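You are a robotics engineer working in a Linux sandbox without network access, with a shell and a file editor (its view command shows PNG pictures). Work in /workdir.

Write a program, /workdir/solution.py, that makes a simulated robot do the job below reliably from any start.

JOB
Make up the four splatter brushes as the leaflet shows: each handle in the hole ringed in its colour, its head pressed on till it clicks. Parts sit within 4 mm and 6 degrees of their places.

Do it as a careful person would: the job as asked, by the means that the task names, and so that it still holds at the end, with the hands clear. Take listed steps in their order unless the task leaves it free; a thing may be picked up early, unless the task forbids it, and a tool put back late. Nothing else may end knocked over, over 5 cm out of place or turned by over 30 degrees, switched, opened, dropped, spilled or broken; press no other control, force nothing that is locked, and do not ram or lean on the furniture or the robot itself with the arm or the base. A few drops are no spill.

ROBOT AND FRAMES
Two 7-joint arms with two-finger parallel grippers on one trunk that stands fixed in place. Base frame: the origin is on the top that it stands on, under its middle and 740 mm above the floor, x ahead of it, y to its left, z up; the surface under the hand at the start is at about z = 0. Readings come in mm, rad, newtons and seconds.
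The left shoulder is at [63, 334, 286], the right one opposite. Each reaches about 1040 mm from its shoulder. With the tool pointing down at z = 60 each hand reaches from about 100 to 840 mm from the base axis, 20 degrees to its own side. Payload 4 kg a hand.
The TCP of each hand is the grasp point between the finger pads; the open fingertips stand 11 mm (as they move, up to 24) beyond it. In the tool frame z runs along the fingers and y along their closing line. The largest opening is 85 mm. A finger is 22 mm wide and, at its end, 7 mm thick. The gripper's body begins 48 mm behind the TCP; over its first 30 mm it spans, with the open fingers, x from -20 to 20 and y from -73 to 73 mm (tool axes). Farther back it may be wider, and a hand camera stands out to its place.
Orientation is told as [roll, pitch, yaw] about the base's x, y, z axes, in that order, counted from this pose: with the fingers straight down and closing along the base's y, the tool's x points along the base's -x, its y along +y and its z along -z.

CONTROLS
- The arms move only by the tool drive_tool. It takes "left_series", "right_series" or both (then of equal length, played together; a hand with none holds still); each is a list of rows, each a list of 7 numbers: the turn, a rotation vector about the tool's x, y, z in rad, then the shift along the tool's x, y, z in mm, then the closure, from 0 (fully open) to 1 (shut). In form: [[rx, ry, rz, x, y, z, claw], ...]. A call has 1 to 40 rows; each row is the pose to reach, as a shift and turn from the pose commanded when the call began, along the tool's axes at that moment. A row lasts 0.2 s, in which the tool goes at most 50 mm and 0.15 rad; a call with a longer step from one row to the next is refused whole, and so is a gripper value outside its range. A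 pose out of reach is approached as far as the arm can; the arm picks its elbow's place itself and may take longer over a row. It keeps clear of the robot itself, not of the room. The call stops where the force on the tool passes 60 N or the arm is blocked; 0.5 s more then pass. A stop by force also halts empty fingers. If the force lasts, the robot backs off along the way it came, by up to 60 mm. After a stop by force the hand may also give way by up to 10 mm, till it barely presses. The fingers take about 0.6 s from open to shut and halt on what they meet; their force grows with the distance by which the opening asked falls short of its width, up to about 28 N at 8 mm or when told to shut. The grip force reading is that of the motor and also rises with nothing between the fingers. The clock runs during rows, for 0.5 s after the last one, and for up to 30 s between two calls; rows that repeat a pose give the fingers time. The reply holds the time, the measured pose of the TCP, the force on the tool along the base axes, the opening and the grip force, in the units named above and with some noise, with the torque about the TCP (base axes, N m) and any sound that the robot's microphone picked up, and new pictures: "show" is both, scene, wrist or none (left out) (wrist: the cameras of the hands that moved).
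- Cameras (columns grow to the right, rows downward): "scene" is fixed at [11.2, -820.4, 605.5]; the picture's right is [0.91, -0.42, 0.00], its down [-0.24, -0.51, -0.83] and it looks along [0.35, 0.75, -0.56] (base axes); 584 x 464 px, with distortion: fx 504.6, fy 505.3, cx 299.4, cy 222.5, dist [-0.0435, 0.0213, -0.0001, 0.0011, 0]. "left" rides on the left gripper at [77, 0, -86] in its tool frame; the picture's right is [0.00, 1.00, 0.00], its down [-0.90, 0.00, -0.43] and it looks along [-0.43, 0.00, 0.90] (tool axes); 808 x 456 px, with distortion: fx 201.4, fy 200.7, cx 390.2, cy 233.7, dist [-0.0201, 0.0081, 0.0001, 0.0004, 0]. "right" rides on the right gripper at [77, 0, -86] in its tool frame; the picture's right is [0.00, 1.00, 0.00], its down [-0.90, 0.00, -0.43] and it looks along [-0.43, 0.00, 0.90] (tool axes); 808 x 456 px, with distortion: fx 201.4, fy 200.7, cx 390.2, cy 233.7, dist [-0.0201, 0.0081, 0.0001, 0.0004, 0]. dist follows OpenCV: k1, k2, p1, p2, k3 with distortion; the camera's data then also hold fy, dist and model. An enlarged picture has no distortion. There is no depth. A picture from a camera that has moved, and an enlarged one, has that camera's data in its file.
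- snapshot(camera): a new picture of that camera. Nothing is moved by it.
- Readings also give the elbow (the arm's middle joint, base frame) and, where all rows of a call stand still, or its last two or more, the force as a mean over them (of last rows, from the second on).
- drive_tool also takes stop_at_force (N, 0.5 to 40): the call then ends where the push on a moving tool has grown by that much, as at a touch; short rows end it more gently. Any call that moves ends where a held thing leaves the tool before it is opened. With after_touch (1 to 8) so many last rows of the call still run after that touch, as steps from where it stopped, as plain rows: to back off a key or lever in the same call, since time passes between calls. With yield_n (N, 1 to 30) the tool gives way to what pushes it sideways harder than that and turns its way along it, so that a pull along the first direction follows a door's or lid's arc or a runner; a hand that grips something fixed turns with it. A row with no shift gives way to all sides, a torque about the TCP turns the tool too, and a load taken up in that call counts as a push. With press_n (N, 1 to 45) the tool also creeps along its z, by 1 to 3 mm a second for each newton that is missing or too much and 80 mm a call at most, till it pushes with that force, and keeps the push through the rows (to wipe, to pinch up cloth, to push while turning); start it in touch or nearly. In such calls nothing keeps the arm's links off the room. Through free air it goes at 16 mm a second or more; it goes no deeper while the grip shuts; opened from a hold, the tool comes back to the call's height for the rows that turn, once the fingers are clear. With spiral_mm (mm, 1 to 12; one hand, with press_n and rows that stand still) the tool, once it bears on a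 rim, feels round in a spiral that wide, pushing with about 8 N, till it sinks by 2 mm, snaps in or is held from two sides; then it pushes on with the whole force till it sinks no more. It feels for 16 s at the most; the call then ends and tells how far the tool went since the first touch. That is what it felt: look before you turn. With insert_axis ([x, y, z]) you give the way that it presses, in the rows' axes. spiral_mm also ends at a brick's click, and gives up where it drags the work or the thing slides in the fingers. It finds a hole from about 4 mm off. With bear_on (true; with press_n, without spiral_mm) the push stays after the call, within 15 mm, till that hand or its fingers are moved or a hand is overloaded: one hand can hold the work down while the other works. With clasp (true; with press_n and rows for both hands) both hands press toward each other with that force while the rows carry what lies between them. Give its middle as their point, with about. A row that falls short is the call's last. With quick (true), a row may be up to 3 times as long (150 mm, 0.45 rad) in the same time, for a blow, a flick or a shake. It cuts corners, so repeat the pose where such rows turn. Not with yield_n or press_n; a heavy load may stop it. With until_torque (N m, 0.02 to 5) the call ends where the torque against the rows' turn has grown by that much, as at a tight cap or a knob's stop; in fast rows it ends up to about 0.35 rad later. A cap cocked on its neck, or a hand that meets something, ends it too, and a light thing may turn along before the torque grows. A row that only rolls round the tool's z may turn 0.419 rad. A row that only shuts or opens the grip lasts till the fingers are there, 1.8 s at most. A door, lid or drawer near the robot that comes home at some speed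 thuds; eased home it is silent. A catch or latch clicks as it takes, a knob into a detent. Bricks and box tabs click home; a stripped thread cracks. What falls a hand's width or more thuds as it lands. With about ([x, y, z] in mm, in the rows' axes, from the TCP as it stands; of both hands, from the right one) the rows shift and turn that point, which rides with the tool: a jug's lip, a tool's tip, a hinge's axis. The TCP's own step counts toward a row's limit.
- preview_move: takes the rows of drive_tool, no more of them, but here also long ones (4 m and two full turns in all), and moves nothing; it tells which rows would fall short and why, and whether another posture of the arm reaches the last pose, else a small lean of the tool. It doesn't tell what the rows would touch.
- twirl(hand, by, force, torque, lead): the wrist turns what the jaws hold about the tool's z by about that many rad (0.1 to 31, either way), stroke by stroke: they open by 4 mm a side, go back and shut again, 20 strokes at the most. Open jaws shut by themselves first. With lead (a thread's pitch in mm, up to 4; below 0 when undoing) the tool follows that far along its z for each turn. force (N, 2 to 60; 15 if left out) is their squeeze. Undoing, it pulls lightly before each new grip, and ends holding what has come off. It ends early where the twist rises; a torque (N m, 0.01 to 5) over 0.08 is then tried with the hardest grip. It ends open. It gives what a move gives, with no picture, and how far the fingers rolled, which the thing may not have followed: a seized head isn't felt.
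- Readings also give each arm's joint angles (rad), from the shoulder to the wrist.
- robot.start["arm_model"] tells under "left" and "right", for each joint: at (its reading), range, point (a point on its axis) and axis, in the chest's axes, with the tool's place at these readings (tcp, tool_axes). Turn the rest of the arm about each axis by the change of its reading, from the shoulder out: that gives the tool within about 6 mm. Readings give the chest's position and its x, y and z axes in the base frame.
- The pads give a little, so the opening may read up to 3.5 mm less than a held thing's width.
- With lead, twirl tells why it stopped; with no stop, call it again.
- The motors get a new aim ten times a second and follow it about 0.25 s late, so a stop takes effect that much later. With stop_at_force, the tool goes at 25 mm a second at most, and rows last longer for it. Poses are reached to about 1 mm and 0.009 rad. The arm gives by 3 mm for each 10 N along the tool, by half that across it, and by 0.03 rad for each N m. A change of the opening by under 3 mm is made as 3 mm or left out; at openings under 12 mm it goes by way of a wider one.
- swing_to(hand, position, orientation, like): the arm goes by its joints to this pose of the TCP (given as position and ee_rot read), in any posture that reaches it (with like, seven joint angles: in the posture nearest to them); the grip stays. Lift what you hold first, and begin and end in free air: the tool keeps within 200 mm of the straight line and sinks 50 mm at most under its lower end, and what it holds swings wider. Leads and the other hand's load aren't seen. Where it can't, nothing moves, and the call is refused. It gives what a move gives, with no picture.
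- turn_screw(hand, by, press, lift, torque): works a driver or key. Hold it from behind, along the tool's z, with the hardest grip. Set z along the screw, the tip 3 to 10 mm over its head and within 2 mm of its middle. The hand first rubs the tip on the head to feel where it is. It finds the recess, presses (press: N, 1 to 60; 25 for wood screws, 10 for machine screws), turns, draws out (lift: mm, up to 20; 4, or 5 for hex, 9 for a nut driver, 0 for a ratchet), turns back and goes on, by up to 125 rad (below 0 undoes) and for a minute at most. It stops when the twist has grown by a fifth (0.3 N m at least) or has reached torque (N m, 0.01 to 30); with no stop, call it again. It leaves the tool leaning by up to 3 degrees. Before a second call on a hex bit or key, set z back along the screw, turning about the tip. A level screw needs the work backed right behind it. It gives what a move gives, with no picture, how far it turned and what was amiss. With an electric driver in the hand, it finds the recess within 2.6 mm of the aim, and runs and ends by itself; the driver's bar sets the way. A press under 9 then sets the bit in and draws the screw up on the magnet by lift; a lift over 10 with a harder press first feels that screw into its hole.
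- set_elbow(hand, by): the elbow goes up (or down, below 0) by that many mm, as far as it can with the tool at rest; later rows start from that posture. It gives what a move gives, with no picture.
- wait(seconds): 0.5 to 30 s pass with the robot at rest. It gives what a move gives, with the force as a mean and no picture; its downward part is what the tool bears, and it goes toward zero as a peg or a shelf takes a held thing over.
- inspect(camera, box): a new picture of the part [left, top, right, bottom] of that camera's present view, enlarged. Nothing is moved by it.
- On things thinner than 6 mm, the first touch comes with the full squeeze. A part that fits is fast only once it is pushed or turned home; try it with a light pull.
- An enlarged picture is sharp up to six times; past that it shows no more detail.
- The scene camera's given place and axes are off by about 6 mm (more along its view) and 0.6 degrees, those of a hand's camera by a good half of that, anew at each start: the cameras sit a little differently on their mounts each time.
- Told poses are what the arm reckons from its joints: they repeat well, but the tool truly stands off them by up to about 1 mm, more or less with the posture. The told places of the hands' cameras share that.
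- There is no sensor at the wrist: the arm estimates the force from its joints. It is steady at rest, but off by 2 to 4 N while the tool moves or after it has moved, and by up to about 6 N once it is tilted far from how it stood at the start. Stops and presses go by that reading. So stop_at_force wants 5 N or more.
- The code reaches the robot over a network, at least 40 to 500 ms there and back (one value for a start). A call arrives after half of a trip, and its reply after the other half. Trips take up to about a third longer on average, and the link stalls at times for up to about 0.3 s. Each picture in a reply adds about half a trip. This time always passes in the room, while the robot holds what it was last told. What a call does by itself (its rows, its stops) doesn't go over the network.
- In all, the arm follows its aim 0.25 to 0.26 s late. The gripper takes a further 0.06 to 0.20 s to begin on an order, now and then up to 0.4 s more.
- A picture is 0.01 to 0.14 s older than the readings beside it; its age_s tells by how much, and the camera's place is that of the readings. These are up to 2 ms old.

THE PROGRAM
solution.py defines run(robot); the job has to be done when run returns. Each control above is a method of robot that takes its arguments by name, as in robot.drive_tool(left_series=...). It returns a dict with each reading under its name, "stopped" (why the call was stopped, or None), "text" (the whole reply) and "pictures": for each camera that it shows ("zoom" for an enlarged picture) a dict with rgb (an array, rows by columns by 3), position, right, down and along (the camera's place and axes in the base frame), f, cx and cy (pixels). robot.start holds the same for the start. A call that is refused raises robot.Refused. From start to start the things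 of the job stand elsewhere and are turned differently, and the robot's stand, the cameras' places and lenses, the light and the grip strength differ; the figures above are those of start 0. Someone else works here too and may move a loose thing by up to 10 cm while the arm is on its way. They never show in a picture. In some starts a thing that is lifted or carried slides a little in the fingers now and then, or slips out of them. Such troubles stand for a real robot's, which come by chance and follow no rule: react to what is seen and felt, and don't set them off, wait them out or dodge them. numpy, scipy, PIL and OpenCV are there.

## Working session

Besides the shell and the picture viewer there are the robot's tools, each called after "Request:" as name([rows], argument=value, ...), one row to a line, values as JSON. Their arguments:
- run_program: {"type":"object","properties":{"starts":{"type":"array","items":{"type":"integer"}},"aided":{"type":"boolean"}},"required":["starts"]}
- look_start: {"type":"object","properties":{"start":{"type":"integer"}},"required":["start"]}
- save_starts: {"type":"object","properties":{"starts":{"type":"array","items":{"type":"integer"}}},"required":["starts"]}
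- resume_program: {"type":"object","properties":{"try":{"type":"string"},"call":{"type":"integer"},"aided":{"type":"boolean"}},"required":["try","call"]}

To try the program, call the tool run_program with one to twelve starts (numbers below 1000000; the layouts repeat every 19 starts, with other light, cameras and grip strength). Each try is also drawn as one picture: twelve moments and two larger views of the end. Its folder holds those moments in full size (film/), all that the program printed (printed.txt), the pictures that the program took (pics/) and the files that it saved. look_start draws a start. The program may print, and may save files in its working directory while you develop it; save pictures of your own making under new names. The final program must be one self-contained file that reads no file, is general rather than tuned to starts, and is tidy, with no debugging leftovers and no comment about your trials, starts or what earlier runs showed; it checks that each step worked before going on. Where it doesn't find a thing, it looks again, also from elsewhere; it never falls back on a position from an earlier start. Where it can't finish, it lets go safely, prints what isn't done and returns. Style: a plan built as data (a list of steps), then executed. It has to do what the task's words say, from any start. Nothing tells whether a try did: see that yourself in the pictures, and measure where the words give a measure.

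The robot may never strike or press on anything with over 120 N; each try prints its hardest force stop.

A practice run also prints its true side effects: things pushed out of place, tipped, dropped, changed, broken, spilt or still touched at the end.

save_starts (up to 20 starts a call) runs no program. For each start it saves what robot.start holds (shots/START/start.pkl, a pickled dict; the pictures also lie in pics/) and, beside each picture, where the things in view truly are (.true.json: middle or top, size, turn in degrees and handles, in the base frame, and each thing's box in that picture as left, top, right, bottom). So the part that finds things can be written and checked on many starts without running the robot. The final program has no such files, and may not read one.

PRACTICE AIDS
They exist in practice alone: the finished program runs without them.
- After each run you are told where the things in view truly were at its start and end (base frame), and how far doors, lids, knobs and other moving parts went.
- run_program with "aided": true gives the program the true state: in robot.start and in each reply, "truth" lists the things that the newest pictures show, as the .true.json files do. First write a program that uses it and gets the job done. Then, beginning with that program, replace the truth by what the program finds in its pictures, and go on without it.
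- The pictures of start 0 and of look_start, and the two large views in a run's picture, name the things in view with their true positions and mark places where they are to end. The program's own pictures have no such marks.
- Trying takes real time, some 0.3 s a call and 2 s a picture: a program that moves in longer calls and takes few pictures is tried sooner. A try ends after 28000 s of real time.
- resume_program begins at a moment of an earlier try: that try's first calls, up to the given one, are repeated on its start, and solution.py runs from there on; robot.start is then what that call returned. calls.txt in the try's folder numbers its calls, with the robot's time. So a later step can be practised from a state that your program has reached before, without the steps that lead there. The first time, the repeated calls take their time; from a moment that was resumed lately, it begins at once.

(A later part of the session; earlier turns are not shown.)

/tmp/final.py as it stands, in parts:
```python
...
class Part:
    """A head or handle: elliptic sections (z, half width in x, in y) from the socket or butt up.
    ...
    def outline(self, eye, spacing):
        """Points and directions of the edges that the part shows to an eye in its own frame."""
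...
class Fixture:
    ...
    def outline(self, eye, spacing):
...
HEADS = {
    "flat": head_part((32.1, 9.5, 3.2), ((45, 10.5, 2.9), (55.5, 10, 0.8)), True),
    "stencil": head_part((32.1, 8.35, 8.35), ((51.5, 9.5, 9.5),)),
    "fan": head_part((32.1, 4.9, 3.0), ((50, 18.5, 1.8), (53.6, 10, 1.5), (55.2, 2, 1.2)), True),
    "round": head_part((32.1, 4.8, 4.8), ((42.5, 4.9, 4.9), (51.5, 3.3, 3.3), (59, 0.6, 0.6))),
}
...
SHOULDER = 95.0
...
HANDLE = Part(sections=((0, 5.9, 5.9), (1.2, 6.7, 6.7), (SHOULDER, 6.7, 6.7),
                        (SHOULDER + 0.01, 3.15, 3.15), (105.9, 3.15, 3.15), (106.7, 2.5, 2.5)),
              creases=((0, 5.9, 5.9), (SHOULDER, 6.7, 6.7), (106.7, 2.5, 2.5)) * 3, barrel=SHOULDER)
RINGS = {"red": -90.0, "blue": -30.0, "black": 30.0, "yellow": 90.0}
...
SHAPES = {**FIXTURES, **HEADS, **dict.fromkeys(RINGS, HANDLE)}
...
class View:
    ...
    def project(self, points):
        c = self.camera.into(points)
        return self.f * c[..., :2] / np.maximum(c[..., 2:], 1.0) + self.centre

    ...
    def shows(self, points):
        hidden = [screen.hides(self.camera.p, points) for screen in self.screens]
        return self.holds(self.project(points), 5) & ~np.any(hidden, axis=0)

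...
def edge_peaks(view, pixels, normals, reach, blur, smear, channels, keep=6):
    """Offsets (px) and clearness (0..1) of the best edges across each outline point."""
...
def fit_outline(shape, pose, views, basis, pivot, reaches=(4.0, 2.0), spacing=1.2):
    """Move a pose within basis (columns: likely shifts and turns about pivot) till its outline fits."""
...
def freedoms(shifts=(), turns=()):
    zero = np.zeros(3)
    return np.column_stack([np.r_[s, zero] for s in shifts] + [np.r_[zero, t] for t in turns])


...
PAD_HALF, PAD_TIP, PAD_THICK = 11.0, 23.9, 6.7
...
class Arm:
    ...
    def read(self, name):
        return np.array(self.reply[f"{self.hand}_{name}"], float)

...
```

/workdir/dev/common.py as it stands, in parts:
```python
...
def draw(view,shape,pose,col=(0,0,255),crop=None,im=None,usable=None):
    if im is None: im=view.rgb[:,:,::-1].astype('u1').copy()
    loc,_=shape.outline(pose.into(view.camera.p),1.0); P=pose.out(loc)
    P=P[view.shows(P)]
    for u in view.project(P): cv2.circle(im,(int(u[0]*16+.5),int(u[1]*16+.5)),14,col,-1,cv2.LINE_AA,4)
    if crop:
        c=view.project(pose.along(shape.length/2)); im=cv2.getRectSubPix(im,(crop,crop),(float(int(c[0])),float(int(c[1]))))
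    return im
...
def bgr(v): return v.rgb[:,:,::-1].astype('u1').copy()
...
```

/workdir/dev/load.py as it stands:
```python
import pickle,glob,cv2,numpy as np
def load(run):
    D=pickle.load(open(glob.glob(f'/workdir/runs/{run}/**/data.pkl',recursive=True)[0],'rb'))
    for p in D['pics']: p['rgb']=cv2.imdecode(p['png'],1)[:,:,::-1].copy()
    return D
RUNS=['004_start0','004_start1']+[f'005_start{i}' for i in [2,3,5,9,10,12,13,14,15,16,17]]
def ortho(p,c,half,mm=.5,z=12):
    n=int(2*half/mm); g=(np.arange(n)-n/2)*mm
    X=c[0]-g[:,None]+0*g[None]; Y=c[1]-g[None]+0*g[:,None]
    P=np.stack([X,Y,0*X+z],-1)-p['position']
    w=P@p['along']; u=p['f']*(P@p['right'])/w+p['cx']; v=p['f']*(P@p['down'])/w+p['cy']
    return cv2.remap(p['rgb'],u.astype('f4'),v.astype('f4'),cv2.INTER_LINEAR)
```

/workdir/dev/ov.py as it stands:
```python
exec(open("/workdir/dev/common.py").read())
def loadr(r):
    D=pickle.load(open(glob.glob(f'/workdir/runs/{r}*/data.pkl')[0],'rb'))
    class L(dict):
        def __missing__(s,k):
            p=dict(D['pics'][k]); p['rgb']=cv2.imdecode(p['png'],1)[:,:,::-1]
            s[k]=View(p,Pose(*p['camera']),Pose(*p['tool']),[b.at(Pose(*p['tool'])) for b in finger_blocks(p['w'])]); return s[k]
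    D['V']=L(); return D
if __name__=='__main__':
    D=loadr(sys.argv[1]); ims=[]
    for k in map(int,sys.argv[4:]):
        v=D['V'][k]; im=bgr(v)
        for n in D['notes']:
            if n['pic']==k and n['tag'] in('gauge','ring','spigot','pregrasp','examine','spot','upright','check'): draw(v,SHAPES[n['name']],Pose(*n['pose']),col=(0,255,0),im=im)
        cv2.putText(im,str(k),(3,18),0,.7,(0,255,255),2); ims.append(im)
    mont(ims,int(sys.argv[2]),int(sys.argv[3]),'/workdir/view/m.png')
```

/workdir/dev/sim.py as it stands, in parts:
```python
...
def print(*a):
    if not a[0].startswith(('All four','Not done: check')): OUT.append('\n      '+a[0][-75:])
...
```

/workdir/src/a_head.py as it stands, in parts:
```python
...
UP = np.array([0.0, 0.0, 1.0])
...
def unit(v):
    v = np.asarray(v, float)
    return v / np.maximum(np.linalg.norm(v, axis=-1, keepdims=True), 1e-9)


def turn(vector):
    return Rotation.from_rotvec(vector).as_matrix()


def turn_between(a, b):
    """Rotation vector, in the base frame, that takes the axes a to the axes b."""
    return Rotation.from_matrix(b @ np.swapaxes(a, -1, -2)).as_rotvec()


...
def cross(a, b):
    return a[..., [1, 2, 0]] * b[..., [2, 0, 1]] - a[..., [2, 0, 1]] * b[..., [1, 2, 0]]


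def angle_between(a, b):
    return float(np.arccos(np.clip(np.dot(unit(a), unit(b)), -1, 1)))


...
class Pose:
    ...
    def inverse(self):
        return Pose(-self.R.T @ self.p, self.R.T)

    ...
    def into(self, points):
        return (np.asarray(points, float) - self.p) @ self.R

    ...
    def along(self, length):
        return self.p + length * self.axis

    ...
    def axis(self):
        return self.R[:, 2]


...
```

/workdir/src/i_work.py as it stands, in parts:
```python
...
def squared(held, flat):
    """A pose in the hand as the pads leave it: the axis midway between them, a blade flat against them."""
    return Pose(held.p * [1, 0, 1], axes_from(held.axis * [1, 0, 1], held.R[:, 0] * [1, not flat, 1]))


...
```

```bash
cd /workdir && cat dev/common.py; cat > dev/gaug.py <<'P'
__name__='x'
exec(open('/workdir/dev/ov.py').read())
import os
def cases(kinds):
    out=[]
    for d in sorted(glob.glob('/workdir/runs/0[3-9]*/data.pkl')):
        run=d.split('/')[-2]
        if run<'036': continue
        D=loadr(run); last=None
        for n in D['notes']:
            if n['tag']=='gauge' and n['name'] in kinds and len(n['values'])==5:
                v=D['V'][n['pic']]; T=D['pics'][n['pic']]['truth'].get(n['name'])
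                pose=Pose(*n['pose']); held=v.tool.inverse()@pose
                prior=Pose(held.p-np.array(n['values'][1:4]),turn([0,-np.radians(n['values'][4]),0])@held.R)
                prior=squared(prior,False)
                out.append(dict(run=run,pic=n['pic'],name=n['name'],view=v,prior=prior,est=held,truth=T,first=last['tag']!='gauge' and last['tag']in('shut',),values=n['values']))
            last=n
    return out
P
cat > dev/t39.py <<'P'
exec(open('/workdir/dev/gaug.py').read())
C=[c for c in cases(RINGS) if c['first'] and c['truth'] and c['truth']['tilt']<=1]
print(len(C))
rows=[]; ims=[]
for c in C:
    v=c['view']; tool=v.tool; before=c['prior']
    pivot=before.along(before.into([0,0,PAD_TIP-10])[2])
    (x,y,z),along=tool.R.T,tool.R@before.axis
    basis=freedoms([2.0*along,0.3*y,0.8*cross(along,y)],[0.01*x,0.001*y,0.01*z])
    p,f=fit_outline(HANDLE,tool@before,[v],basis,tool.out(pivot),(4,2))
    d=(tool@before).into(p.p)
    print(c['run'],c['pic'],c['name'],'slant %.0f'%np.degrees(angle_between(-tool.axis,along)),'pivot %.0f'%before.into(pivot)[2],'locked %.2f free %.2f sw %.1f'%(f,c['values'][0],c['values'][4]),'slide %.1f depth %.1f'%(d[2],(p.p-tool.out(before.p))@cross(along,y)),'err',p.along(HANDLE.length/2)-c['truth']['centre'])
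    eye=p.into(v.camera.p); loc,tan=HANDLE.outline(eye,1.2); pts=p.out(loc); pix=v.project(pts)
    way=v.project(pts+0.1*tan@p.R.T)-pix; good=v.shows(pts)&(np.linalg.norm(way,axis=1)>0.05)
    nrm=unit(way)[:,::-1]*[1,-1]
    side=np.abs(tan[:,2])>0.9
    outward=np.where(side[:,None],loc*[1,1,0],[0,0,1.0]); o=v.project(pts+0.1*unit(outward)@p.R.T)-pix
    sc=(o*nrm).sum(1)/0.1
    off,cl=edge_peaks(v,pix,nrm,6,1.2,1.5,3)
    k=(cl*np.exp(-0.5*(off/2.5)**2)).argmax(1); i=np.arange(len(k))
    for j in np.nonzero(good&(cl[i,k]>0.5)&(np.abs(sc)>1.5))[0]: rows.append((side[j],loc[j,2],off[j,k[j]]/sc[j],RINGS[c['name']],(loc[j,:2]@unit(eye[:2]))))
    if len(ims)<6 and abs(c['values'][4])>2.5:
        im=draw(v,HANDLE,p,col=(0,255,0)); cx=int(v.project(p.along(50))[0]); ims+=[cv2.resize(a[:,cx-60:cx+60],None,fx=2,fy=2) for a in (bgr(v),im)]
R=np.array(rows)
for lo in range(0,107,6):
    s=R[(R[:,0]==1)&(R[:,1]>=lo)&(R[:,1]<lo+6)]
    if len(s): print(lo,len(s),'%.2f'%np.median(s[:,2]),['%.2f'%np.median(s[s[:,3]==x,2]) if (s[:,3]==x).any() else '-' for x in RINGS.values()])
for z in (0,95,106.7):
    for sg in (1,-1):
        s=R[(R[:,0]==0)&(np.abs(R[:,1]-z)<.1)&(sg*R[:,4]>0)]
        if len(s): print('end',z,sg,len(s),'%.2f'%np.median(s[:,2]))
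h=min(i.shape[0] for i in ims); cv2.imwrite('/workdir/view/m.png',np.hstack([i[:h] for i in ims]))
P
python dev/t39.py
```

```text
import sys,glob,time; sys.path.insert(0,'/workdir/dev')
from load import *; from mont import mont
exec(''.join(open(f).read() for f in sorted(glob.glob('/workdir/src/*.py'))))
np.set_printoptions(precision=2,suppress=True,linewidth=170)
def rot_of(rpy): return Rotation.from_euler('xyz',rpy).as_matrix()@TOOL_DOWN
def told(p):
    tool=Pose(np.array(p['tcp']),rot_of(p['rpy']))
    return View(p,Pose(np.array(p['position']),Rotation.from_matrix(np.array([p['right'],p['down'],p['along']]).T).as_matrix()),tool)
def draw(view,shape,pose,col=(0,0,255),crop=None,im=None,usable=None):
    if im is None: im=view.rgb[:,:,::-1].astype('u1').copy()
    loc,_=shape.outline(pose.into(view.camera.p),1.0); P=pose.out(loc)
    P=P[view.shows(P)]
    for u in view.project(P): cv2.circle(im,(int(u[0]*16+.5),int(u[1]*16+.5)),14,col,-1,cv2.LINE_AA,4)
    if crop:
        c=view.project(pose.along(shape.length/2)); im=cv2.getRectSubPix(im,(crop,crop),(float(int(c[0])),float(int(c[1]))))
    return im
def load2(run):
    D=load(run)
    for p in D['pics']: p['view']=View(p,Pose(*p['camera']),Pose(*p['tool']),[b.at(Pose(*p['tool'])) for b in finger_blocks(p.get('w',85))])
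    return D
def bgr(v): return v.rgb[:,:,::-1].astype('u1').copy()
RUNS2=sorted([f.split('/')[-1] for f in glob.glob('/workdir/runs/01[456]_start*')],key=lambda r:int(r.split('start')[1]))
exec(open('/workdir/dev/dbg.py').read())
import gc
def loadc(r):
    gc.collect()
    D=load2(r); C={}
    for k in (0,1): C.update(pickle.load(open(f'/workdir/dev/cal{k}.pk','rb')))
    for p in D['pics']: p['view'].camera=p['view'].tool@Pose(*C[r,p['hand']][:2])
    D['mat']={h:Chart([p['view'] for p in D['pics'] if p['tag']=='survey' and p['hand']==h],np.arange(70,660,3.),np.arange(-620,560,3.)).mat for h in('left','right')}
    D['V']=lambda tag,hand=None:[p['view'] for p in D['pics'] if p['tag']==tag and hand in(None,p['hand'])]
    return D
79
036_start58 19 red slant 52 pivot 62 locked 0.75 free 0.78 sw -0.4 slide -0.1 depth -0.3 err [-1.02 -1.08 -0.92]
036_start58 34 black slant 45 pivot 62 locked 0.65 free 0.73 sw -2.7 slide -0.1 depth -2.3 err [-1.51 -1.11 -0.63]
036_start58 42 yellow slant 38 pivot 62 locked 0.43 free 0.51 sw -3.2 slide -0.7 depth -0.1 err [ 0.89 -0.   -2.04]
036_start62 19 red slant 52 pivot 62 locked 0.59 free 0.63 sw -0.5 slide -0.2 depth -0.1 err [-1.68  0.22 -0.02]
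036_start62 26 blue slant 52 pivot 62 locked 0.69 free 0.73 sw -1.5 slide 0.0 depth -1.0 err [-0.82 -0.33  0.44]
036_start62 33 black slant 52 pivot 61 locked 0.70 free 0.73 sw -0.6 slide -0.1 depth -0.6 err [-1.88 -0.46 -0.31]
036_start62 40 yellow slant 52 pivot 62 locked 0.67 free 0.74 sw -2.6 slide 0.0 depth -1.7 err [-1.35 -0.52  0.07]
036_start63 19 red slant 45 pivot 62 locked 0.81 free 0.87 sw -1.3 slide 0.1 depth -1.1 err [0.26 0.71 0.56]
036_start63 26 blue slant 45 pivot 62 locked 0.80 free 0.84 sw -0.3 slide -0.1 depth -0.2 err [-2.15  0.41  0.6 ]
036_start63 33 black slant 45 pivot 62 locked 0.77 free 0.80 sw 0.8 slide -0.6 depth 0.7 err [-0.96  0.12  0.35]
036_start63 40 yellow slant 52 pivot 62 locked 0.73 free 0.78 sw -1.2 slide 0.1 depth -0.6 err [-1.22 -1.05 -0.07]
036_start65 19 red slant 45 pivot 62 locked 0.84 free 0.87 sw -0.2 slide -0.2 depth -0.3 err [-0.87 -1.52 -0.52]
036_start65 26 blue slant 53 pivot 62 locked 0.78 free 0.81 sw 0.2 slide -0.0 depth 0.1 err [ 1.64  0.65 -0.6 ]
036_start65 33 black slant 60 pivot 61 locked 0.79 free 0.83 sw -0.3 slide 0.1 depth -0.0 err [-0.9  -0.97 -0.32]
036_start65 40 yellow slant 45 pivot 62 locked 0.74 free 0.76 sw -0.3 slide -0.2 depth -0.4 err [ 0.76  0.79 -0.76]
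036_start68 19 red slant 60 pivot 61 locked 0.63 free 0.69 sw -2.0 slide 0.6 depth -1.1 err [ 0.72 -0.91  0.08]
036_start68 26 blue slant 60 pivot 62 locked 0.63 free 0.67 sw -1.1 slide 0.2 depth -0.8 err [ 0.96 -1.93 -0.34]
036_start68 33 black slant 45 pivot 62 locked 0.74 free 0.77 sw -0.5 slide -0.4 depth -0.6 err [ 1.45 -0.62 -0.39]
036_start68 40 yellow slant 60 pivot 62 locked 0.57 free 0.67 sw -3.5 slide 0.5 depth -1.7 err [ 0.02 -1.55 -0.41]
036_start9 19 red slant 45 pivot 62 locked 0.79 free 0.82 sw -0.2 slide 0.1 depth -0.1 err [-0.91 -0.98 -0.49]
036_start9 26 blue slant 45 pivot 61 locked 0.74 free 0.77 sw -0.2 slide 0.3 depth -0.3 err [ 1.12  1.3  -0.81]
036_start9 33 black slant 45 pivot 62 locked 0.67 free 0.71 sw -0.3 slide -0.1 depth -0.2 err [ 0.74  1.42 -0.62]
036_start9 40 yellow slant 45 pivot 62 locked 0.65 free 0.68 sw -0.3 slide -0.5 depth -0.4 err [-1.91  0.25 -0.88]
037_start65 19 red slant 45 pivot 63 locked 0.82 free 0.85 sw -0.4 slide 0.1 depth -0.4 err [-0.74 -0.78 -0.52]
037_start65 26 blue slant 45 pivot 62 locked 0.74 free 0.76 sw -0.1 slide -0.0 depth -0.3 err [ 1.25  0.68 -0.5 ]
037_start65 33 black slant 45 pivot 62 locked 0.79 free 0.82 sw -0.1 slide 0.1 depth -0.2 err [0.89 0.77 0.44]
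037_start65 40 yellow slant 45 pivot 62 locked 0.70 free 0.78 sw -2.6 slide -0.6 depth -2.4 err [1.4  1.18 0.05]
037_start70 19 red slant 60 pivot 62 locked 0.69 free 0.74 sw -3.1 slide 0.2 depth -1.9 err [-0.81 -0.62 -0.23]
037_start70 37 black slant 45 pivot 62 locked 0.77 free 0.80 sw -0.5 slide -0.5 depth -0.5 err [-0.01 -0.03 -0.67]
037_start70 44 yellow slant 52 pivot 61 locked 0.69 free 0.75 sw -1.5 slide -0.3 depth -1.0 err [-0.6  -0.9  -0.52]
037_start71 19 red slant 52 pivot 54 locked 0.58 free 0.63 sw -1.5 slide 0.1 depth -0.7 err [-2.01 -0.44 -0.39]
037_start71 26 blue slant 60 pivot 61 locked 0.62 free 0.69 sw -2.8 slide -0.0 depth -1.5 err [-1.56  1.99  1.19]
037_start71 34 black slant 45 pivot 55 locked 0.84 free 0.87 sw 0.1 slide 0.2 depth 0.0 err [ 1.02  1.32 -0.35]
037_start71 41 yellow slant 52 pivot 62 locked 0.66 free 0.69 sw -0.2 slide -0.0 depth -0.2 err [1.42 0.63 0.06]
037_start72 29 red slant 45 pivot 61 locked 0.79 free 0.88 sw -1.9 slide -1.1 depth -1.5 err [-0.56 -1.3   0.35]
037_start72 42 blue slant 45 pivot 62 locked 0.75 free 0.81 sw -1.4 slide 0.1 depth -1.1 err [ 0.34  0.48 -0.09]
037_start72 49 black slant 45 pivot 62 locked 0.73 free 0.76 sw -0.1 slide -0.1 depth -0.0 err [-0.2   0.85 -0.09]
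037_start72 56 yellow slant 45 pivot 62 locked 0.77 free 0.79 sw -0.7 slide -0.7 depth -0.6 err [-0.35  0.32 -0.16]
037_start73 19 red slant 52 pivot 62 locked 0.79 free 0.85 sw -1.4 slide -0.0 depth -1.0 err [-1.29 -1.02  0.05]
037_start73 26 blue slant 45 pivot 62 locked 0.57 free 0.81 sw -3.3 slide -2.1 depth -0.3 err [-0.45 -0.09  0.17]
037_start73 42 yellow slant 52 pivot 62 locked 0.75 free 0.78 sw -0.8 slide 0.2 depth -0.4 err [ 0.8   1.38 -0.02]
037_start74 19 red slant 60 pivot 62 locked 0.64 free 0.73 sw -3.5 slide 0.5 depth -1.8 err [-0.25 -0.45  0.13]
037_start74 27 blue slant 60 pivot 62 locked 0.68 free 0.71 sw -0.1 slide 0.1 depth -0.2 err [ 0.79 -0.67  0.34]
037_start74 34 black slant 52 pivot 62 locked 0.66 free 0.71 sw -1.0 slide -0.1 depth -0.6 err [-0.76 -0.78  0.22]
037_start74 42 yellow slant 45 pivot 62 locked 0.48 free 0.77 sw -3.5 slide -0.6 depth -0.4 err [-0.31 -0.3  -0.04]
037_start75 19 red slant 45 pivot 63 locked 0.83 free 0.87 sw -0.9 slide 0.0 depth -0.8 err [-0.38 -0.02  0.26]
037_start75 26 blue slant 45 pivot 62 locked 0.78 free 0.81 sw -0.8 slide -0.4 depth -0.7 err [-0.39 -0.48  0.69]
037_start75 33 black slant 45 pivot 62 locked 0.77 free 0.81 sw -0.9 slide 0.1 depth -0.7 err [-0.64 -0.39  0.4 ]
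037_start75 40 yellow slant 45 pivot 62 locked 0.75 free 0.80 sw -1.2 slide -0.7 depth -1.0 err [-0.27 -0.69  0.17]
038_start76 55 red slant 45 pivot 69 locked 0.82 free 0.84 sw -0.3 slide -0.6 depth -0.4 err [ 1.61  0.45 -0.72]
038_start76 63 blue slant 52 pivot 62 locked 0.70 free 0.75 sw -1.3 slide 0.1 depth -0.8 err [ 1.84 -0.83 -0.24]
038_start80 27 red slant 52 pivot 69 locked 0.77 free 0.84 sw -1.8 slide 0.1 depth -1.4 err [-1.02 -0.54  0.45]
038_start80 35 blue slant 45 pivot 62 locked 0.78 free 0.82 sw -0.8 slide -0.5 depth -0.6 err [-1.13 -0.6  -0.2 ]
038_start80 64 black slant 60 pivot 68 locked 0.67 free 0.74 sw -2.0 slide 0.3 depth -1.1 err [-0.71 -0.45  0.53]
038_start80 72 yellow slant 45 pivot 62 locked 0.74 free 0.79 sw -1.2 slide -0.0 depth -1.1 err [-0.94 -0.71 -0.3 ]
038_start91 27 red slant 60 pivot 63 locked 0.69 free 0.75 sw -2.1 slide 0.4 depth -1.1 err [-0.95 -0.38 -0.51]
038_start91 35 blue slant 45 pivot 61 locked 0.74 free 0.78 sw -0.6 slide 0.0 depth -0.5 err [0.14 0.66 0.54]
038_start91 59 black slant 45 pivot 56 locked 0.67 free 0.73 sw -2.4 slide -0.0 depth -0.1 err [-1.26 -0.16 -0.03]
038_start91 68 yellow slant 45 pivot 62 locked 0.76 free 0.84 sw -2.0 slide 0.1 depth -1.7 err [-0.4   1.02 -0.22]
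044_start114 20 red slant 45 pivot 62 locked 0.81 free 0.85 sw -0.9 slide -0.4 depth -0.8 err [1.04 0.32 0.3 ]
044_start114 28 blue slant 45 pivot 61 locked 0.72 free 0.79 sw -1.6 slide -0.1 depth -1.3 err [ 0.79  0.03 -0.09]
044_start114 36 black slant 45 pivot 62 locked 0.73 free 0.83 sw -1.9 slide 0.0 depth -1.4 err [-0.66 -0.37  0.42]
044_start114 44 yellow slant 45 pivot 62 locked 0.74 free 0.83 sw -1.9 slide -0.1 depth -1.5 err [-0.79  0.14 -0.53]
044_start116 20 red slant 45 pivot 61 locked 0.79 free 0.85 sw -1.4 slide -0.7 depth -1.1 err [-1.08 -0.27  0.19]
044_start116 28 blue slant 52 pivot 62 locked 0.72 free 0.75 sw -0.3 slide -0.2 depth 0.0 err [ 0.1  -0.37  0.86]
044_start116 36 black slant 45 pivot 61 locked 0.81 free 0.85 sw -0.7 slide 0.0 depth -0.6 err [1.09 1.06 0.37]
044_start116 44 yellow slant 45 pivot 62 locked 0.73 free 0.78 sw -1.0 slide -0.2 depth -0.8 err [ 1.18  1.1  -0.28]
044_start117 20 red slant 45 pivot 61 locked 0.73 free 0.77 sw -1.3 slide -0.2 depth -1.3 err [-1.35 -0.26 -0.91]
044_start117 28 blue slant 45 pivot 62 locked 0.71 free 0.74 sw -1.4 slide -0.1 depth -1.3 err [1.42 0.49 0.45]
044_start117 36 black slant 45 pivot 63 locked 0.73 free 0.76 sw -0.2 slide 0.1 depth -0.3 err [0.45 0.23 0.31]
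044_start117 44 yellow slant 45 pivot 62 locked 0.57 free 0.64 sw -1.8 slide -0.1 depth -1.5 err [0.85 1.42 0.26]
044_start118 20 red slant 45 pivot 61 locked 0.75 free 0.79 sw -2.0 slide -0.3 depth -2.0 err [ 1.62  0.11 -1.07]
044_start118 28 blue slant 45 pivot 62 locked 0.74 free 0.79 sw -1.0 slide -0.5 depth -0.8 err [-0.59 -1.53 -0.77]
044_start118 36 black slant 45 pivot 62 locked 0.47 free 0.78 sw -4.2 slide -1.1 depth -0.4 err [0.99 1.   0.2 ]
044_start118 45 yellow slant 45 pivot 62 locked 0.71 free 0.76 sw -1.7 slide -0.3 depth -1.6 err [ 0.64 -1.53 -0.35]
046_start210 20 red slant 60 pivot 54 locked 0.70 free 0.74 sw 0.6 slide -0.1 depth 0.0 err [-0.64 -0.64 -0.3 ]
046_start210 33 blue slant 52 pivot 62 locked 0.63 free 0.67 sw -0.7 slide 0.3 depth -0.4 err [-0.45 -1.27  0.23]
046_start210 41 black slant 52 pivot 62 locked 0.70 free 0.73 sw -0.8 slide -0.1 depth -0.5 err [-0.42 -0.15 -0.28]
046_start210 49 yellow slant 60 pivot 62 locked 0.70 free 0.74 sw -1.3 slide 0.4 depth -0.6 err [-0.83 -0.82 -0.09]
0 623 -0.01 ['0.03', '0.04', '-0.01', '-0.07']
6 783 0.00 ['0.03', '0.03', '0.01', '-0.07']
12 788 -0.01 ['0.02', '0.01', '0.00', '-0.08']
18 784 -0.01 ['0.02', '0.01', '0.01', '-0.07']
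24 782 -0.02 ['0.00', '0.00', '-0.02', '-0.07']
30 782 -0.02 ['-0.01', '0.01', '-0.01', '-0.09']
36 758 -0.02 ['-0.01', '0.00', '0.02', '-0.11']
42 430 -0.03 ['-0.02', '-0.03', '-0.01', '-0.11']
48 24 0.01 ['0.05', '0.39', '-0.04', '-0.28']
66 6 -0.35 ['0.35', '-0.35', '-0.61', '-']
72 20 -0.28 ['-0.54', '0.03', '-0.34', '0.36']
78 154 -0.00 ['-0.17', '0.44', '0.03', '0.52']
84 501 -0.03 ['-0.06', '-0.02', '-0.04', '0.30']
90 581 0.00 ['0.01', '0.00', '-0.00', '0.01']
96 245 0.41 ['0.39', '0.47', '0.44', '0.37']
102 58 0.39 ['0.39', '0.39', '0.40', '0.35']
end 0 1 2361 0.10
end 95 1 3750 -0.02
end 95 -1 36 0.00
end 106.7 1 9 0.62
```

```bash
cd /workdir && nproc && cat > dev/t40.py <<'P'
exec(open('/workdir/dev/gaug.py').read())
from multiprocessing import Pool
C=[c for c in cases(RINGS) if c['truth'] and c['first'] and c['truth']['tilt']<45]
def handle(r):
    return Part(sections=((0, 5.9, 5.9), (1.2, 6.7, 6.7), (SHOULDER, 6.7, 6.7),
                        (SHOULDER + 0.01, r, r), (105.9, r, r), (106.7, r-.65, r-.65)),
              creases=((0, 5.9, 5.9), (SHOULDER, 6.7, 6.7), (106.7, r-.65, r-.65)) * 3, barrel=SHOULDER)
def g(c,part,depth,sw,start=0):
    v=c['view']; tool=v.tool; before=c['prior']
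    pivot=before.along(before.into([0,0,PAD_TIP-10])[2])
    (x,y,z),along=tool.R.T,tool.R@before.axis
    spin=turn([0,start,0]); slip=Pose(pivot-spin@pivot,spin)
    basis=freedoms([2.0*along,0.3*y,depth*cross(along,y)],[0.01*x,sw*y,0.01*z])
    p,f=fit_outline(part,tool@slip@before,[v],basis,tool.out(pivot),(4,2))
    return np.r_[f,np.degrees(turn_between(tool.R@before.R,p.R)@y),(p.p-tool.out(before.p))@cross(along,y),(p.along(53.35)-c['truth']['centre'])@cross(along,y),c['truth']['tilt']]
def job(a):
    return np.array([g(c,handle(a[0]),*a[1:]) for c in C])
V=[(r,d,s) for r in (3.15,3.5) for d,s in ((0.8,0.05),(2.5,0.05),(2.5,0.02),(2.5,0.01),(2.5,0.001))]
with Pool(4) as P: out=P.map(job,V)
for a,R in zip(V,out):
    print(a,'fit mean %.3f min %.2f'%(R[:,0].mean(),R[:,0].min()),'swivel mean %.2f sd %.2f worst %.1f %.1f'%(R[:,1].mean(),R[:,1].std(),R[:,1].min(),R[:,1].max()),'centre err mean %.2f sd %.2f'%(R[:,3].mean(),R[:,3].std()), 'tilt2:',R[R[:,4]>=2,1])
P
OMP_NUM_THREADS=1 python dev/t40.py
```

```text
2Traceback (most recent call last):
  File "/workdir/dev/t40.py", line 19, in <module>
    with Pool(4) as P: out=P.map(job,V)
                           ~~~~~^^^^^^^
    return self._map_async(func, iterable, mapstar, chunksize).get()
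           ~~~~~~~~~~~~~~~~~~~~~~~~~~~~~~~~~~~~~~~~~~~~~~~~~~~~~~~^^
    raise self._value
    put(task)
    ~~~^^^^^^
    self._send_bytes(_ForkingPickler.dumps(obj))
                     ~~~~~~~~~~~~~~~~~~~~~^^^^^
    cls(buf, protocol).dump(obj)
    ~~~~~~~~~~~~~~~~~~~~~~~^^^^^
_pickle.PicklingError: Can't pickle <function job at 0x7f03d12f6700>: import of module 'x' failed
```

```bash
cd /workdir && sed -i 's/^with Pool(4) as P: out=P.map(job,V)/out=map(job,V)/' dev/t40.py && time OMP_NUM_THREADS=1 python dev/t40.py
```

```text
(3.15, 0.8, 0.05) fit mean 0.735 min 0.48 swivel mean -1.31 sd 1.17 worst -5.4 0.8 centre err mean -0.61 sd 0.71 tilt2: [-5.37 -4.44 -1.13]
(3.15, 2.5, 0.05) fit mean 0.738 min 0.58 swivel mean -0.59 sd 0.71 worst -2.6 0.7 centre err mean -1.09 sd 0.70 tilt2: [-2.36 -2.01 -2.6 ]
(3.15, 2.5, 0.02) fit mean 0.733 min 0.57 swivel mean -0.20 sd 0.23 worst -0.9 0.3 centre err mean -1.28 sd 0.69 tilt2: [-0.71 -0.56 -0.74]
(3.15, 2.5, 0.01) fit mean 0.730 min 0.58 swivel mean -0.06 sd 0.07 worst -0.3 0.1 centre err mean -1.35 sd 0.71 tilt2: [-0.2  -0.15 -0.21]
(3.15, 2.5, 0.001) fit mean 0.729 min 0.58 swivel mean -0.00 sd 0.00 worst -0.0 0.0 centre err mean -1.38 sd 0.72 tilt2: [-0. -0. -0.]
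(3.5, 0.8, 0.05) fit mean 0.744 min 0.50 swivel mean -1.30 sd 1.16 worst -5.3 0.8 centre err mean -0.61 sd 0.71 tilt2: [-5.31 -4.41 -1.25]
(3.5, 2.5, 0.05) fit mean 0.747 min 0.57 swivel mean -0.63 sd 0.69 worst -2.5 0.9 centre err mean -1.07 sd 0.67 tilt2: [-2.26 -2.04 -2.54]
(3.5, 2.5, 0.02) fit mean 0.739 min 0.51 swivel mean -0.20 sd 0.22 worst -0.9 0.3 centre err mean -1.25 sd 0.67 tilt2: [-0.7  -0.58 -0.29]
(3.5, 2.5, 0.01) fit mean 0.737 min 0.51 swivel mean -0.06 sd 0.06 worst -0.3 0.1 centre err mean -1.32 sd 0.69 tilt2: [-0.2  -0.16 -0.08]
(3.5, 2.5, 0.001) fit mean 0.738 min 0.57 swivel mean -0.00 sd 0.00 worst -0.0 0.0 centre err mean -1.38 sd 0.72 tilt2: [-0. -0. -0.]
real	0m20.210s
user	0m18.698s
sys	0m1.218s
```

```bash
cd /workdir && cat > dev/t41.py <<'P'
exec(open('/workdir/dev/t40.py').read().split('def job')[0])
R=np.array([g(c,handle(3.5),2.5,0.01) for c in C])
S=np.array([g(c,handle(3.5),2.5,0.05) for c in C])
o=np.argsort(R[:,2])
for k in o:
    c=C[k]; v=c['view']; along=v.tool.R@c['prior'].axis; d=cross(along,v.tool.R[:,1])
    print(c['run'],c['name'],'depth %.1f centre err %.1f prior err %.1f  tilt %d | free sw %.1f dfit %.3f'%(R[k,2],R[k,3],R[k,3]-R[k,2],R[k,4],S[k,1],S[k,0]-R[k,0]),'d.toolz %.2f'%(d@v.tool.axis))
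print(np.polyfit(R[:,2],R[:,3],1))
P
OMP_NUM_THREADS=1 python dev/t41.py
```

```text
036_start58 blue depth -4.5 centre err -2.9 prior err 1.6  tilt 2 | free sw -2.3 dfit 0.019 d.toolz -0.79
044_start118 black depth -4.3 centre err -2.3 prior err 2.0  tilt 1 | free sw -2.5 dfit 0.029 d.toolz -0.71
036_start58 yellow depth -4.2 centre err -3.2 prior err 1.0  tilt 1 | free sw -0.3 dfit -0.001 d.toolz -0.62
037_start74 yellow depth -3.8 centre err -3.0 prior err 0.9  tilt 1 | free sw -1.9 dfit 0.030 d.toolz -0.71
037_start70 blue depth -3.7 centre err -1.9 prior err 1.8  tilt 2 | free sw -2.0 dfit 0.020 d.toolz -0.79
037_start73 blue depth -3.5 centre err -2.6 prior err 0.9  tilt 1 | free sw -1.7 dfit 0.015 d.toolz -0.71
037_start65 yellow depth -2.9 centre err -2.2 prior err 0.7  tilt 1 | free sw -1.2 dfit 0.003 d.toolz -0.70
036_start58 black depth -2.7 centre err -2.2 prior err 0.5  tilt 0 | free sw -1.3 dfit -0.001 d.toolz -0.71
037_start74 red depth -2.3 centre err -0.9 prior err 1.4  tilt 1 | free sw -1.4 dfit 0.026 d.toolz -0.87
044_start118 red depth -2.3 centre err -1.9 prior err 0.4  tilt 0 | free sw -0.2 dfit -0.002 d.toolz -0.71
037_start70 red depth -2.3 centre err -1.2 prior err 1.1  tilt 0 | free sw -0.7 dfit -0.002 d.toolz -0.86
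036_start68 yellow depth -2.3 centre err -1.9 prior err 0.4  tilt 1 | free sw -2.0 dfit 0.039 d.toolz -0.87
037_start71 blue depth -2.2 centre err -3.2 prior err -1.0  tilt 1 | free sw -1.7 dfit 0.009 d.toolz -0.87
037_start73 black depth -2.2 centre err -0.3 prior err 1.9  tilt 2 | free sw -2.5 dfit 0.259 d.toolz -0.79
038_start91 black depth -2.1 centre err -0.8 prior err 1.3  tilt 1 | free sw -1.1 dfit 0.022 d.toolz -0.71
036_start62 yellow depth -2.0 centre err -1.5 prior err 0.5  tilt 0 | free sw -1.1 dfit 0.023 d.toolz -0.78
038_start91 yellow depth -2.0 centre err -1.1 prior err 0.9  tilt 1 | free sw -1.1 dfit 0.015 d.toolz -0.71
044_start118 yellow depth -1.9 centre err -1.7 prior err 0.2  tilt 0 | free sw -0.6 dfit -0.003 d.toolz -0.71
044_start114 yellow depth -1.8 centre err -0.5 prior err 1.3  tilt 0 | free sw -1.3 dfit 0.018 d.toolz -0.71
037_start72 red depth -1.8 centre err -1.5 prior err 0.3  tilt 1 | free sw -1.3 dfit 0.016 d.toolz -0.70
044_start117 yellow depth -1.8 centre err -1.8 prior err -0.0  tilt 0 | free sw -1.0 dfit 0.017 d.toolz -0.71
044_start114 black depth -1.8 centre err -0.9 prior err 0.9  tilt 0 | free sw -1.5 dfit 0.038 d.toolz -0.71
038_start80 red depth -1.6 centre err -1.1 prior err 0.5  tilt 1 | free sw -1.1 dfit 0.021 d.toolz -0.79
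044_start114 blue depth -1.5 centre err -0.9 prior err 0.6  tilt 0 | free sw -1.0 dfit 0.014 d.toolz -0.71
044_start117 blue depth -1.5 centre err -1.6 prior err -0.1  tilt 1 | free sw -0.3 dfit 0.002 d.toolz -0.70
036_start68 red depth -1.5 centre err -1.1 prior err 0.4  tilt 0 | free sw -0.9 dfit 0.010 d.toolz -0.87
038_start80 black depth -1.4 centre err -0.7 prior err 0.7  tilt 0 | free sw -1.1 dfit 0.021 d.toolz -0.87
044_start117 red depth -1.4 centre err -1.4 prior err -0.0  tilt 1 | free sw -0.0 dfit -0.000 d.toolz -0.71
038_start91 red depth -1.4 centre err -1.0 prior err 0.3  tilt 0 | free sw -1.0 dfit 0.015 d.toolz -0.87
036_start63 red depth -1.3 centre err -0.5 prior err 0.9  tilt 0 | free sw -0.8 dfit 0.010 d.toolz -0.71
037_start72 blue depth -1.3 centre err -0.6 prior err 0.7  tilt 0 | free sw -0.9 dfit 0.012 d.toolz -0.71
044_start116 red depth -1.3 centre err -1.0 prior err 0.3  tilt 1 | free sw -0.8 dfit 0.013 d.toolz -0.70
038_start80 yellow depth -1.2 centre err -0.9 prior err 0.3  tilt 0 | free sw -0.6 dfit 0.010 d.toolz -0.70
036_start62 blue depth -1.2 centre err -1.1 prior err 0.2  tilt 1 | free sw -0.3 dfit -0.001 d.toolz -0.79
037_start70 yellow depth -1.2 centre err -1.2 prior err 0.0  tilt 1 | free sw -0.8 dfit 0.014 d.toolz -0.79
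037_start73 red depth -1.1 centre err -1.7 prior err -0.6  tilt 0 | free sw -0.7 dfit 0.012 d.toolz -0.79
037_start75 yellow depth -1.1 centre err -0.8 prior err 0.3  tilt 0 | free sw -0.7 dfit 0.007 d.toolz -0.71
036_start68 blue depth -1.1 centre err -2.1 prior err -1.0  tilt 1 | free sw -0.2 dfit -0.000 d.toolz -0.87
038_start76 blue depth -1.1 centre err -2.2 prior err -1.1  tilt 0 | free sw -0.6 dfit 0.005 d.toolz -0.79
037_start71 red depth -1.0 centre err -1.7 prior err -0.7  tilt 0 | free sw -0.9 dfit 0.011 d.toolz -0.79
044_start118 blue depth -1.0 centre err -1.7 prior err -0.7  tilt 1 | free sw -0.6 dfit 0.002 d.toolz -0.71
044_start114 red depth -0.9 centre err -1.0 prior err -0.1  tilt 0 | free sw -0.4 dfit -0.001 d.toolz -0.71
044_start116 yellow depth -0.9 centre err -1.7 prior err -0.8  tilt 0 | free sw -0.6 dfit 0.006 d.toolz -0.71
037_start75 red depth -0.9 centre err -0.4 prior err 0.5  tilt 1 | free sw -0.4 dfit 0.004 d.toolz -0.71
036_start63 yellow depth -0.8 centre err -1.7 prior err -0.9  tilt 0 | free sw -1.0 dfit 0.012 d.toolz -0.79
037_start74 black depth -0.8 centre err 0.4 prior err 1.3  tilt 1 | free sw -0.4 dfit -0.000 d.toolz -0.79
037_start75 black depth -0.8 centre err -0.8 prior err -0.0  tilt 1 | free sw -0.5 dfit 0.006 d.toolz -0.71
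037_start75 blue depth -0.8 centre err -0.7 prior err 0.1  tilt 1 | free sw -0.3 dfit 0.001 d.toolz -0.71
046_start210 yellow depth -0.7 centre err -1.2 prior err -0.5  tilt 0 | free sw -0.6 dfit 0.004 d.toolz -0.86
038_start80 blue depth -0.7 centre err -1.3 prior err -0.6  tilt 1 | free sw -0.5 dfit 0.006 d.toolz -0.71
037_start72 yellow depth -0.7 centre err -0.1 prior err 0.6  tilt 1 | free sw -0.3 dfit 0.001 d.toolz -0.70
046_start210 blue depth -0.7 centre err -1.4 prior err -0.7  tilt 1 | free sw -0.2 dfit -0.004 d.toolz -0.79
044_start116 black depth -0.7 centre err -1.6 prior err -0.9  tilt 0 | free sw -0.4 dfit 0.004 d.toolz -0.71
036_start68 black depth -0.7 centre err -1.5 prior err -0.8  tilt 1 | free sw 0.3 dfit -0.003 d.toolz -0.70
036_start62 black depth -0.6 centre err -2.0 prior err -1.4  tilt 1 | free sw 0.6 dfit -0.009 d.toolz -0.79
038_start91 blue depth -0.6 centre err -0.5 prior err 0.1  tilt 1 | free sw -0.3 dfit 0.004 d.toolz -0.71
046_start210 black depth -0.6 centre err -0.5 prior err 0.1  tilt 0 | free sw -0.7 dfit 0.003 d.toolz -0.79
037_start73 yellow depth -0.5 centre err -1.6 prior err -1.1  tilt 1 | free sw -0.7 dfit 0.009 d.toolz -0.79
037_start70 black depth -0.5 centre err -0.1 prior err 0.4  tilt 1 | free sw -0.1 dfit 0.000 d.toolz -0.70
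037_start65 red depth -0.5 centre err -1.1 prior err -0.6  tilt 1 | free sw -0.0 dfit 0.000 d.toolz -0.71
036_start9 yellow depth -0.4 centre err -1.9 prior err -1.5  tilt 1 | free sw 0.4 dfit 0.005 d.toolz -0.71
036_start65 yellow depth -0.4 centre err -1.2 prior err -0.7  tilt 1 | free sw 0.2 dfit 0.001 d.toolz -0.71
038_start76 red depth -0.4 centre err -1.6 prior err -1.2  tilt 0 | free sw 0.1 dfit 0.001 d.toolz -0.70
037_start65 blue depth -0.4 centre err -1.3 prior err -1.0  tilt 1 | free sw 0.7 dfit 0.010 d.toolz -0.70
036_start9 blue depth -0.4 centre err -1.6 prior err -1.3  tilt 1 | free sw 0.2 dfit 0.001 d.toolz -0.70
036_start65 red depth -0.3 centre err -1.8 prior err -1.5  tilt 1 | free sw -0.1 dfit -0.000 d.toolz -0.71
036_start58 red depth -0.3 centre err -1.5 prior err -1.2  tilt 1 | free sw -0.2 dfit 0.003 d.toolz -0.79
044_start117 black depth -0.3 centre err -0.6 prior err -0.3  tilt 1 | free sw 0.2 dfit 0.001 d.toolz -0.71
036_start9 black depth -0.3 centre err -1.5 prior err -1.2  tilt 1 | free sw -0.4 dfit 0.005 d.toolz -0.71
036_start63 blue depth -0.3 centre err -0.9 prior err -0.6  tilt 1 | free sw -0.4 dfit 0.004 d.toolz -0.71
037_start71 yellow depth -0.3 centre err -1.6 prior err -1.3  tilt 0 | free sw 0.1 dfit -0.001 d.toolz -0.79
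037_start65 black depth -0.2 centre err -1.2 prior err -1.0  tilt 1 | free sw 0.1 dfit -0.000 d.toolz -0.70
037_start74 blue depth -0.2 centre err -0.8 prior err -0.6  tilt 0 | free sw -0.1 dfit -0.004 d.toolz -0.87
036_start62 red depth -0.2 centre err -1.7 prior err -1.5  tilt 1 | free sw -0.8 dfit 0.013 d.toolz -0.79
036_start9 red depth -0.1 centre err -1.3 prior err -1.2  tilt 0 | free sw -0.2 dfit 0.001 d.toolz -0.71
036_start65 black depth -0.0 centre err -1.3 prior err -1.2  tilt 1 | free sw -0.1 dfit 0.000 d.toolz -0.87
037_start72 black depth -0.0 centre err -0.3 prior err -0.3  tilt 1 | free sw -0.4 dfit 0.003 d.toolz -0.71
044_start116 blue depth 0.0 centre err -0.3 prior err -0.3  tilt 1 | free sw -0.5 dfit 0.008 d.toolz -0.79
037_start71 black depth 0.0 centre err -1.4 prior err -1.4  tilt 1 | free sw 0.2 dfit -0.004 d.toolz -0.70
046_start210 red depth 0.1 centre err -0.9 prior err -1.0  tilt 0 | free sw 0.9 dfit 0.004 d.toolz -0.87
036_start65 blue depth 0.2 centre err -1.8 prior err -1.9  tilt 1 | free sw 0.2 dfit -0.002 d.toolz -0.79
036_start63 black depth 0.8 centre err -0.6 prior err -1.4  tilt 1 | free sw 0.0 dfit -0.001 d.toolz -0.70
[ 0.33 -0.92]
```

```bash
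cd /workdir && cat > dev/t42.py <<'P'
exec(open('/workdir/dev/t40.py').read().split('def job')[0])
# spigot radius from standing handles
rows=[]
for d in sorted(glob.glob('/workdir/runs/04[4]*/data.pkl')):
    D=loadr(d.split('/')[-2])
    for n in D['notes']:
        if n['tag'] in('upright','examine') and n['name'] in RINGS:
            p=Pose(*n['pose']); v=D['V'][n['pic']]
            eye=p.into(v.camera.p); loc,tan=HANDLE.outline(eye,1.0); pts=p.out(loc); pix=v.project(pts)
            way=v.project(pts+0.1*tan@p.R.T)-pix; good=v.shows(pts)&(np.linalg.norm(way,axis=1)>0.05)
            nrm=unit(way)[:,::-1]*[1,-1]; side=np.abs(tan[:,2])>0.9
            o=v.project(pts+0.1*unit(loc*[1,1,0])@p.R.T)-pix; sc=(o*nrm).sum(1)/0.1
            off,cl=edge_peaks(v,pix,nrm,8,1.2,1.5,3); k=(cl*np.exp(-0.5*(off/4)**2)).argmax(1); i=np.arange(len(k))
            for j in np.nonzero(good&side&(cl[i,k]>0.5))[0]: rows.append((loc[j,2],off[j,k[j]]/sc[j],n['tag']=='upright'))
R=np.array(rows)
for lo in (10,50,80,95,98,101,104):
    s=R[(R[:,0]>lo)&(R[:,0]<lo+3)]; print(lo,len(s),[np.round(np.percentile(s[s[:,2]==u,1],[25,50,75]),2) for u in (0,1) if (s[:,2]==u).any()])
H=[c for c in cases(HEADS) if c['truth'] and c['first']]
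def gh(c,depth,sw):
    part=SHAPES[c['name']]; v=c['view']; tool=v.tool; before=c['prior']
    pivot=before.along(before.into([0,0,PAD_TIP-10])[2])
    (x,y,z),along=tool.R.T,tool.R@before.axis
    basis=freedoms([2.0*along,0.3*y,depth*cross(along,y)],[0.01*x,sw*y,0.01*z])
    p,f=fit_outline(part,tool@before,[v],basis,tool.out(pivot),(4,2))
    return np.r_[f,np.degrees(turn_between(tool.R@before.R,p.R)@y),(p.p-tool.out(before.p))@cross(along,y),np.degrees(angle_between(p.axis,UP)),c['truth']['tilt'],(p.along(part.length/2)-c['truth']['centre'])@cross(along,y)]
for kind,pick in (('fitting',lambda c:abs(c['prior'].axis[2])>.95),('raising',lambda c:abs(c['prior'].axis[2])<.95)):
  for name in HEADS:
    S=[c for c in H if pick(c) and c['name']==name and c['truth']['tilt']<45]
    for a in ((0.8,0.05),(2.5,0.05),(2.5,0.04)):
        R=np.array([gh(c,*a) for c in S]); e=R[:,3]-R[:,4]
        print(kind,name,len(S),a,'fit %.3f min %.2f'%(R[:,0].mean(),R[:,0].min()),'sw mean %.1f sd %.1f'%(R[:,1].mean(),R[:,1].std()),'tilt err mean %.1f sd %.1f max %.1f'%(e.mean(),e.std(),np.abs(e).max()),'true tilt max %d'%R[:,4].max(),'centre err %.1f sd %.2f'%(R[:,5].mean(),R[:,5].std()))
P
OMP_NUM_THREADS=1 python dev/t42.py
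```

```text
10 124 [array([-0.09,  0.02,  0.1 ]), array([-0.19,  0.22,  0.54])]
50 173 [array([-0.11, -0.06,  0.01]), array([-0.01,  0.04,  0.45])]
80 138 [array([-0.12, -0.02,  0.15]), array([-0.02,  0.14,  0.39])]
95 99 [array([-0.34, -0.02,  0.37]), array([0.32, 0.42, 0.54])]
98 117 [array([-0.23,  0.03,  0.37]), array([0.32, 0.46, 0.59])]
101 161 [array([-0.17,  0.02,  0.31]), array([0.25, 0.45, 0.54])]
104 52 [array([-0.15, -0.02,  0.21]), array([0.15, 0.43, 0.54])]
fitting flat 19 (0.8, 0.05) fit 0.327 min 0.19 sw mean 0.4 sd 0.5 tilt err mean 0.2 sd 0.4 max 0.8 true tilt max 2 centre err 0.2 sd 0.52
fitting flat 19 (2.5, 0.05) fit 0.329 min 0.16 sw mean 0.2 sd 0.5 tilt err mean 0.2 sd 0.3 max 0.6 true tilt max 2 centre err 0.2 sd 0.71
fitting flat 19 (2.5, 0.04) fit 0.329 min 0.16 sw mean 0.2 sd 0.5 tilt err mean 0.1 sd 0.3 max 0.6 true tilt max 2 centre err 0.3 sd 0.72
fitting stencil 20 (0.8, 0.05) fit 0.372 min 0.27 sw mean 0.1 sd 0.3 tilt err mean -0.1 sd 0.4 max 0.8 true tilt max 1 centre err 0.0 sd 0.58
fitting stencil 20 (2.5, 0.05) fit 0.375 min 0.28 sw mean 0.1 sd 0.5 tilt err mean -0.0 sd 0.5 max 0.9 true tilt max 1 centre err -0.0 sd 0.74
fitting stencil 20 (2.5, 0.04) fit 0.375 min 0.28 sw mean 0.1 sd 0.4 tilt err mean -0.1 sd 0.5 max 0.9 true tilt max 1 centre err -0.0 sd 0.72
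fitting fan 16 (0.8, 0.05) fit 0.390 min 0.28 sw mean -0.1 sd 0.6 tilt err mean -0.6 sd 0.4 max 1.3 true tilt max 2 centre err 0.3 sd 0.40
fitting fan 16 (2.5, 0.05) fit 0.401 min 0.29 sw mean -0.2 sd 0.6 tilt err mean -0.6 sd 0.4 max 1.3 true tilt max 2 centre err 0.6 sd 0.32
fitting fan 16 (2.5, 0.04) fit 0.400 min 0.29 sw mean -0.2 sd 0.6 tilt err mean -0.6 sd 0.4 max 1.3 true tilt max 2 centre err 0.6 sd 0.32
fitting round 16 (0.8, 0.05) fit 0.420 min 0.37 sw mean 0.2 sd 0.2 tilt err mean -0.3 sd 0.5 max 1.4 true tilt max 2 centre err 0.2 sd 0.38
fitting round 16 (2.5, 0.05) fit 0.422 min 0.38 sw mean 0.2 sd 0.3 tilt err mean -0.3 sd 0.5 max 1.4 true tilt max 2 centre err 0.3 sd 0.40
fitting round 16 (2.5, 0.04) fit 0.422 min 0.38 sw mean 0.2 sd 0.3 tilt err mean -0.3 sd 0.5 max 1.4 true tilt max 2 centre err 0.3 sd 0.40
raising flat 19 (0.8, 0.05) fit 0.352 min 0.15 sw mean 0.5 sd 1.2 tilt err mean -0.9 sd 2.0 max 9.0 true tilt max 10 centre err -0.1 sd 0.92
raising flat 19 (2.5, 0.05) fit 0.357 min 0.16 sw mean 0.4 sd 1.2 tilt err mean -0.8 sd 2.1 max 9.4 true tilt max 10 centre err -0.0 sd 0.93
raising flat 19 (2.5, 0.04) fit 0.355 min 0.16 sw mean 0.4 sd 1.1 tilt err mean -1.0 sd 2.0 max 9.4 true tilt max 10 centre err -0.0 sd 0.91
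raising stencil 20 (0.8, 0.05) fit 0.327 min 0.25 sw mean 0.7 sd 1.7 tilt err mean -0.2 sd 0.5 max 1.3 true tilt max 6 centre err 0.1 sd 0.76
raising stencil 20 (2.5, 0.05) fit 0.332 min 0.26 sw mean 0.7 sd 1.6 tilt err mean -0.3 sd 0.5 max 1.2 true tilt max 6 centre err 0.2 sd 0.70
raising stencil 20 (2.5, 0.04) fit 0.330 min 0.26 sw mean 0.6 sd 1.3 tilt err mean -0.4 sd 0.7 max 2.5 true tilt max 6 centre err 0.2 sd 0.70
raising fan 15 (0.8, 0.05) fit 0.328 min 0.19 sw mean 0.7 sd 1.8 tilt err mean -0.9 sd 1.0 max 3.4 true tilt max 8 centre err 0.1 sd 0.49
raising fan 15 (2.5, 0.05) fit 0.328 min 0.17 sw mean 0.6 sd 1.5 tilt err mean -1.0 sd 1.4 max 5.2 true tilt max 8 centre err 0.1 sd 0.65
raising fan 15 (2.5, 0.04) fit 0.323 min 0.15 sw mean 0.6 sd 1.3 tilt err mean -1.2 sd 1.7 max 6.1 true tilt max 8 centre err 0.2 sd 0.72
raising round 16 (0.8, 0.05) fit 0.389 min 0.21 sw mean 0.5 sd 2.0 tilt err mean -0.6 sd 0.8 max 3.1 true tilt max 5 centre err 0.3 sd 0.58
raising round 16 (2.5, 0.05) fit 0.391 min 0.21 sw mean 0.5 sd 2.0 tilt err mean -0.6 sd 0.8 max 3.1 true tilt max 5 centre err 0.3 sd 0.55
raising round 16 (2.5, 0.04) fit 0.388 min 0.21 sw mean 0.6 sd 1.8 tilt err mean -0.7 sd 1.0 max 3.9 true tilt max 5 centre err 0.3 sd 0.55
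```

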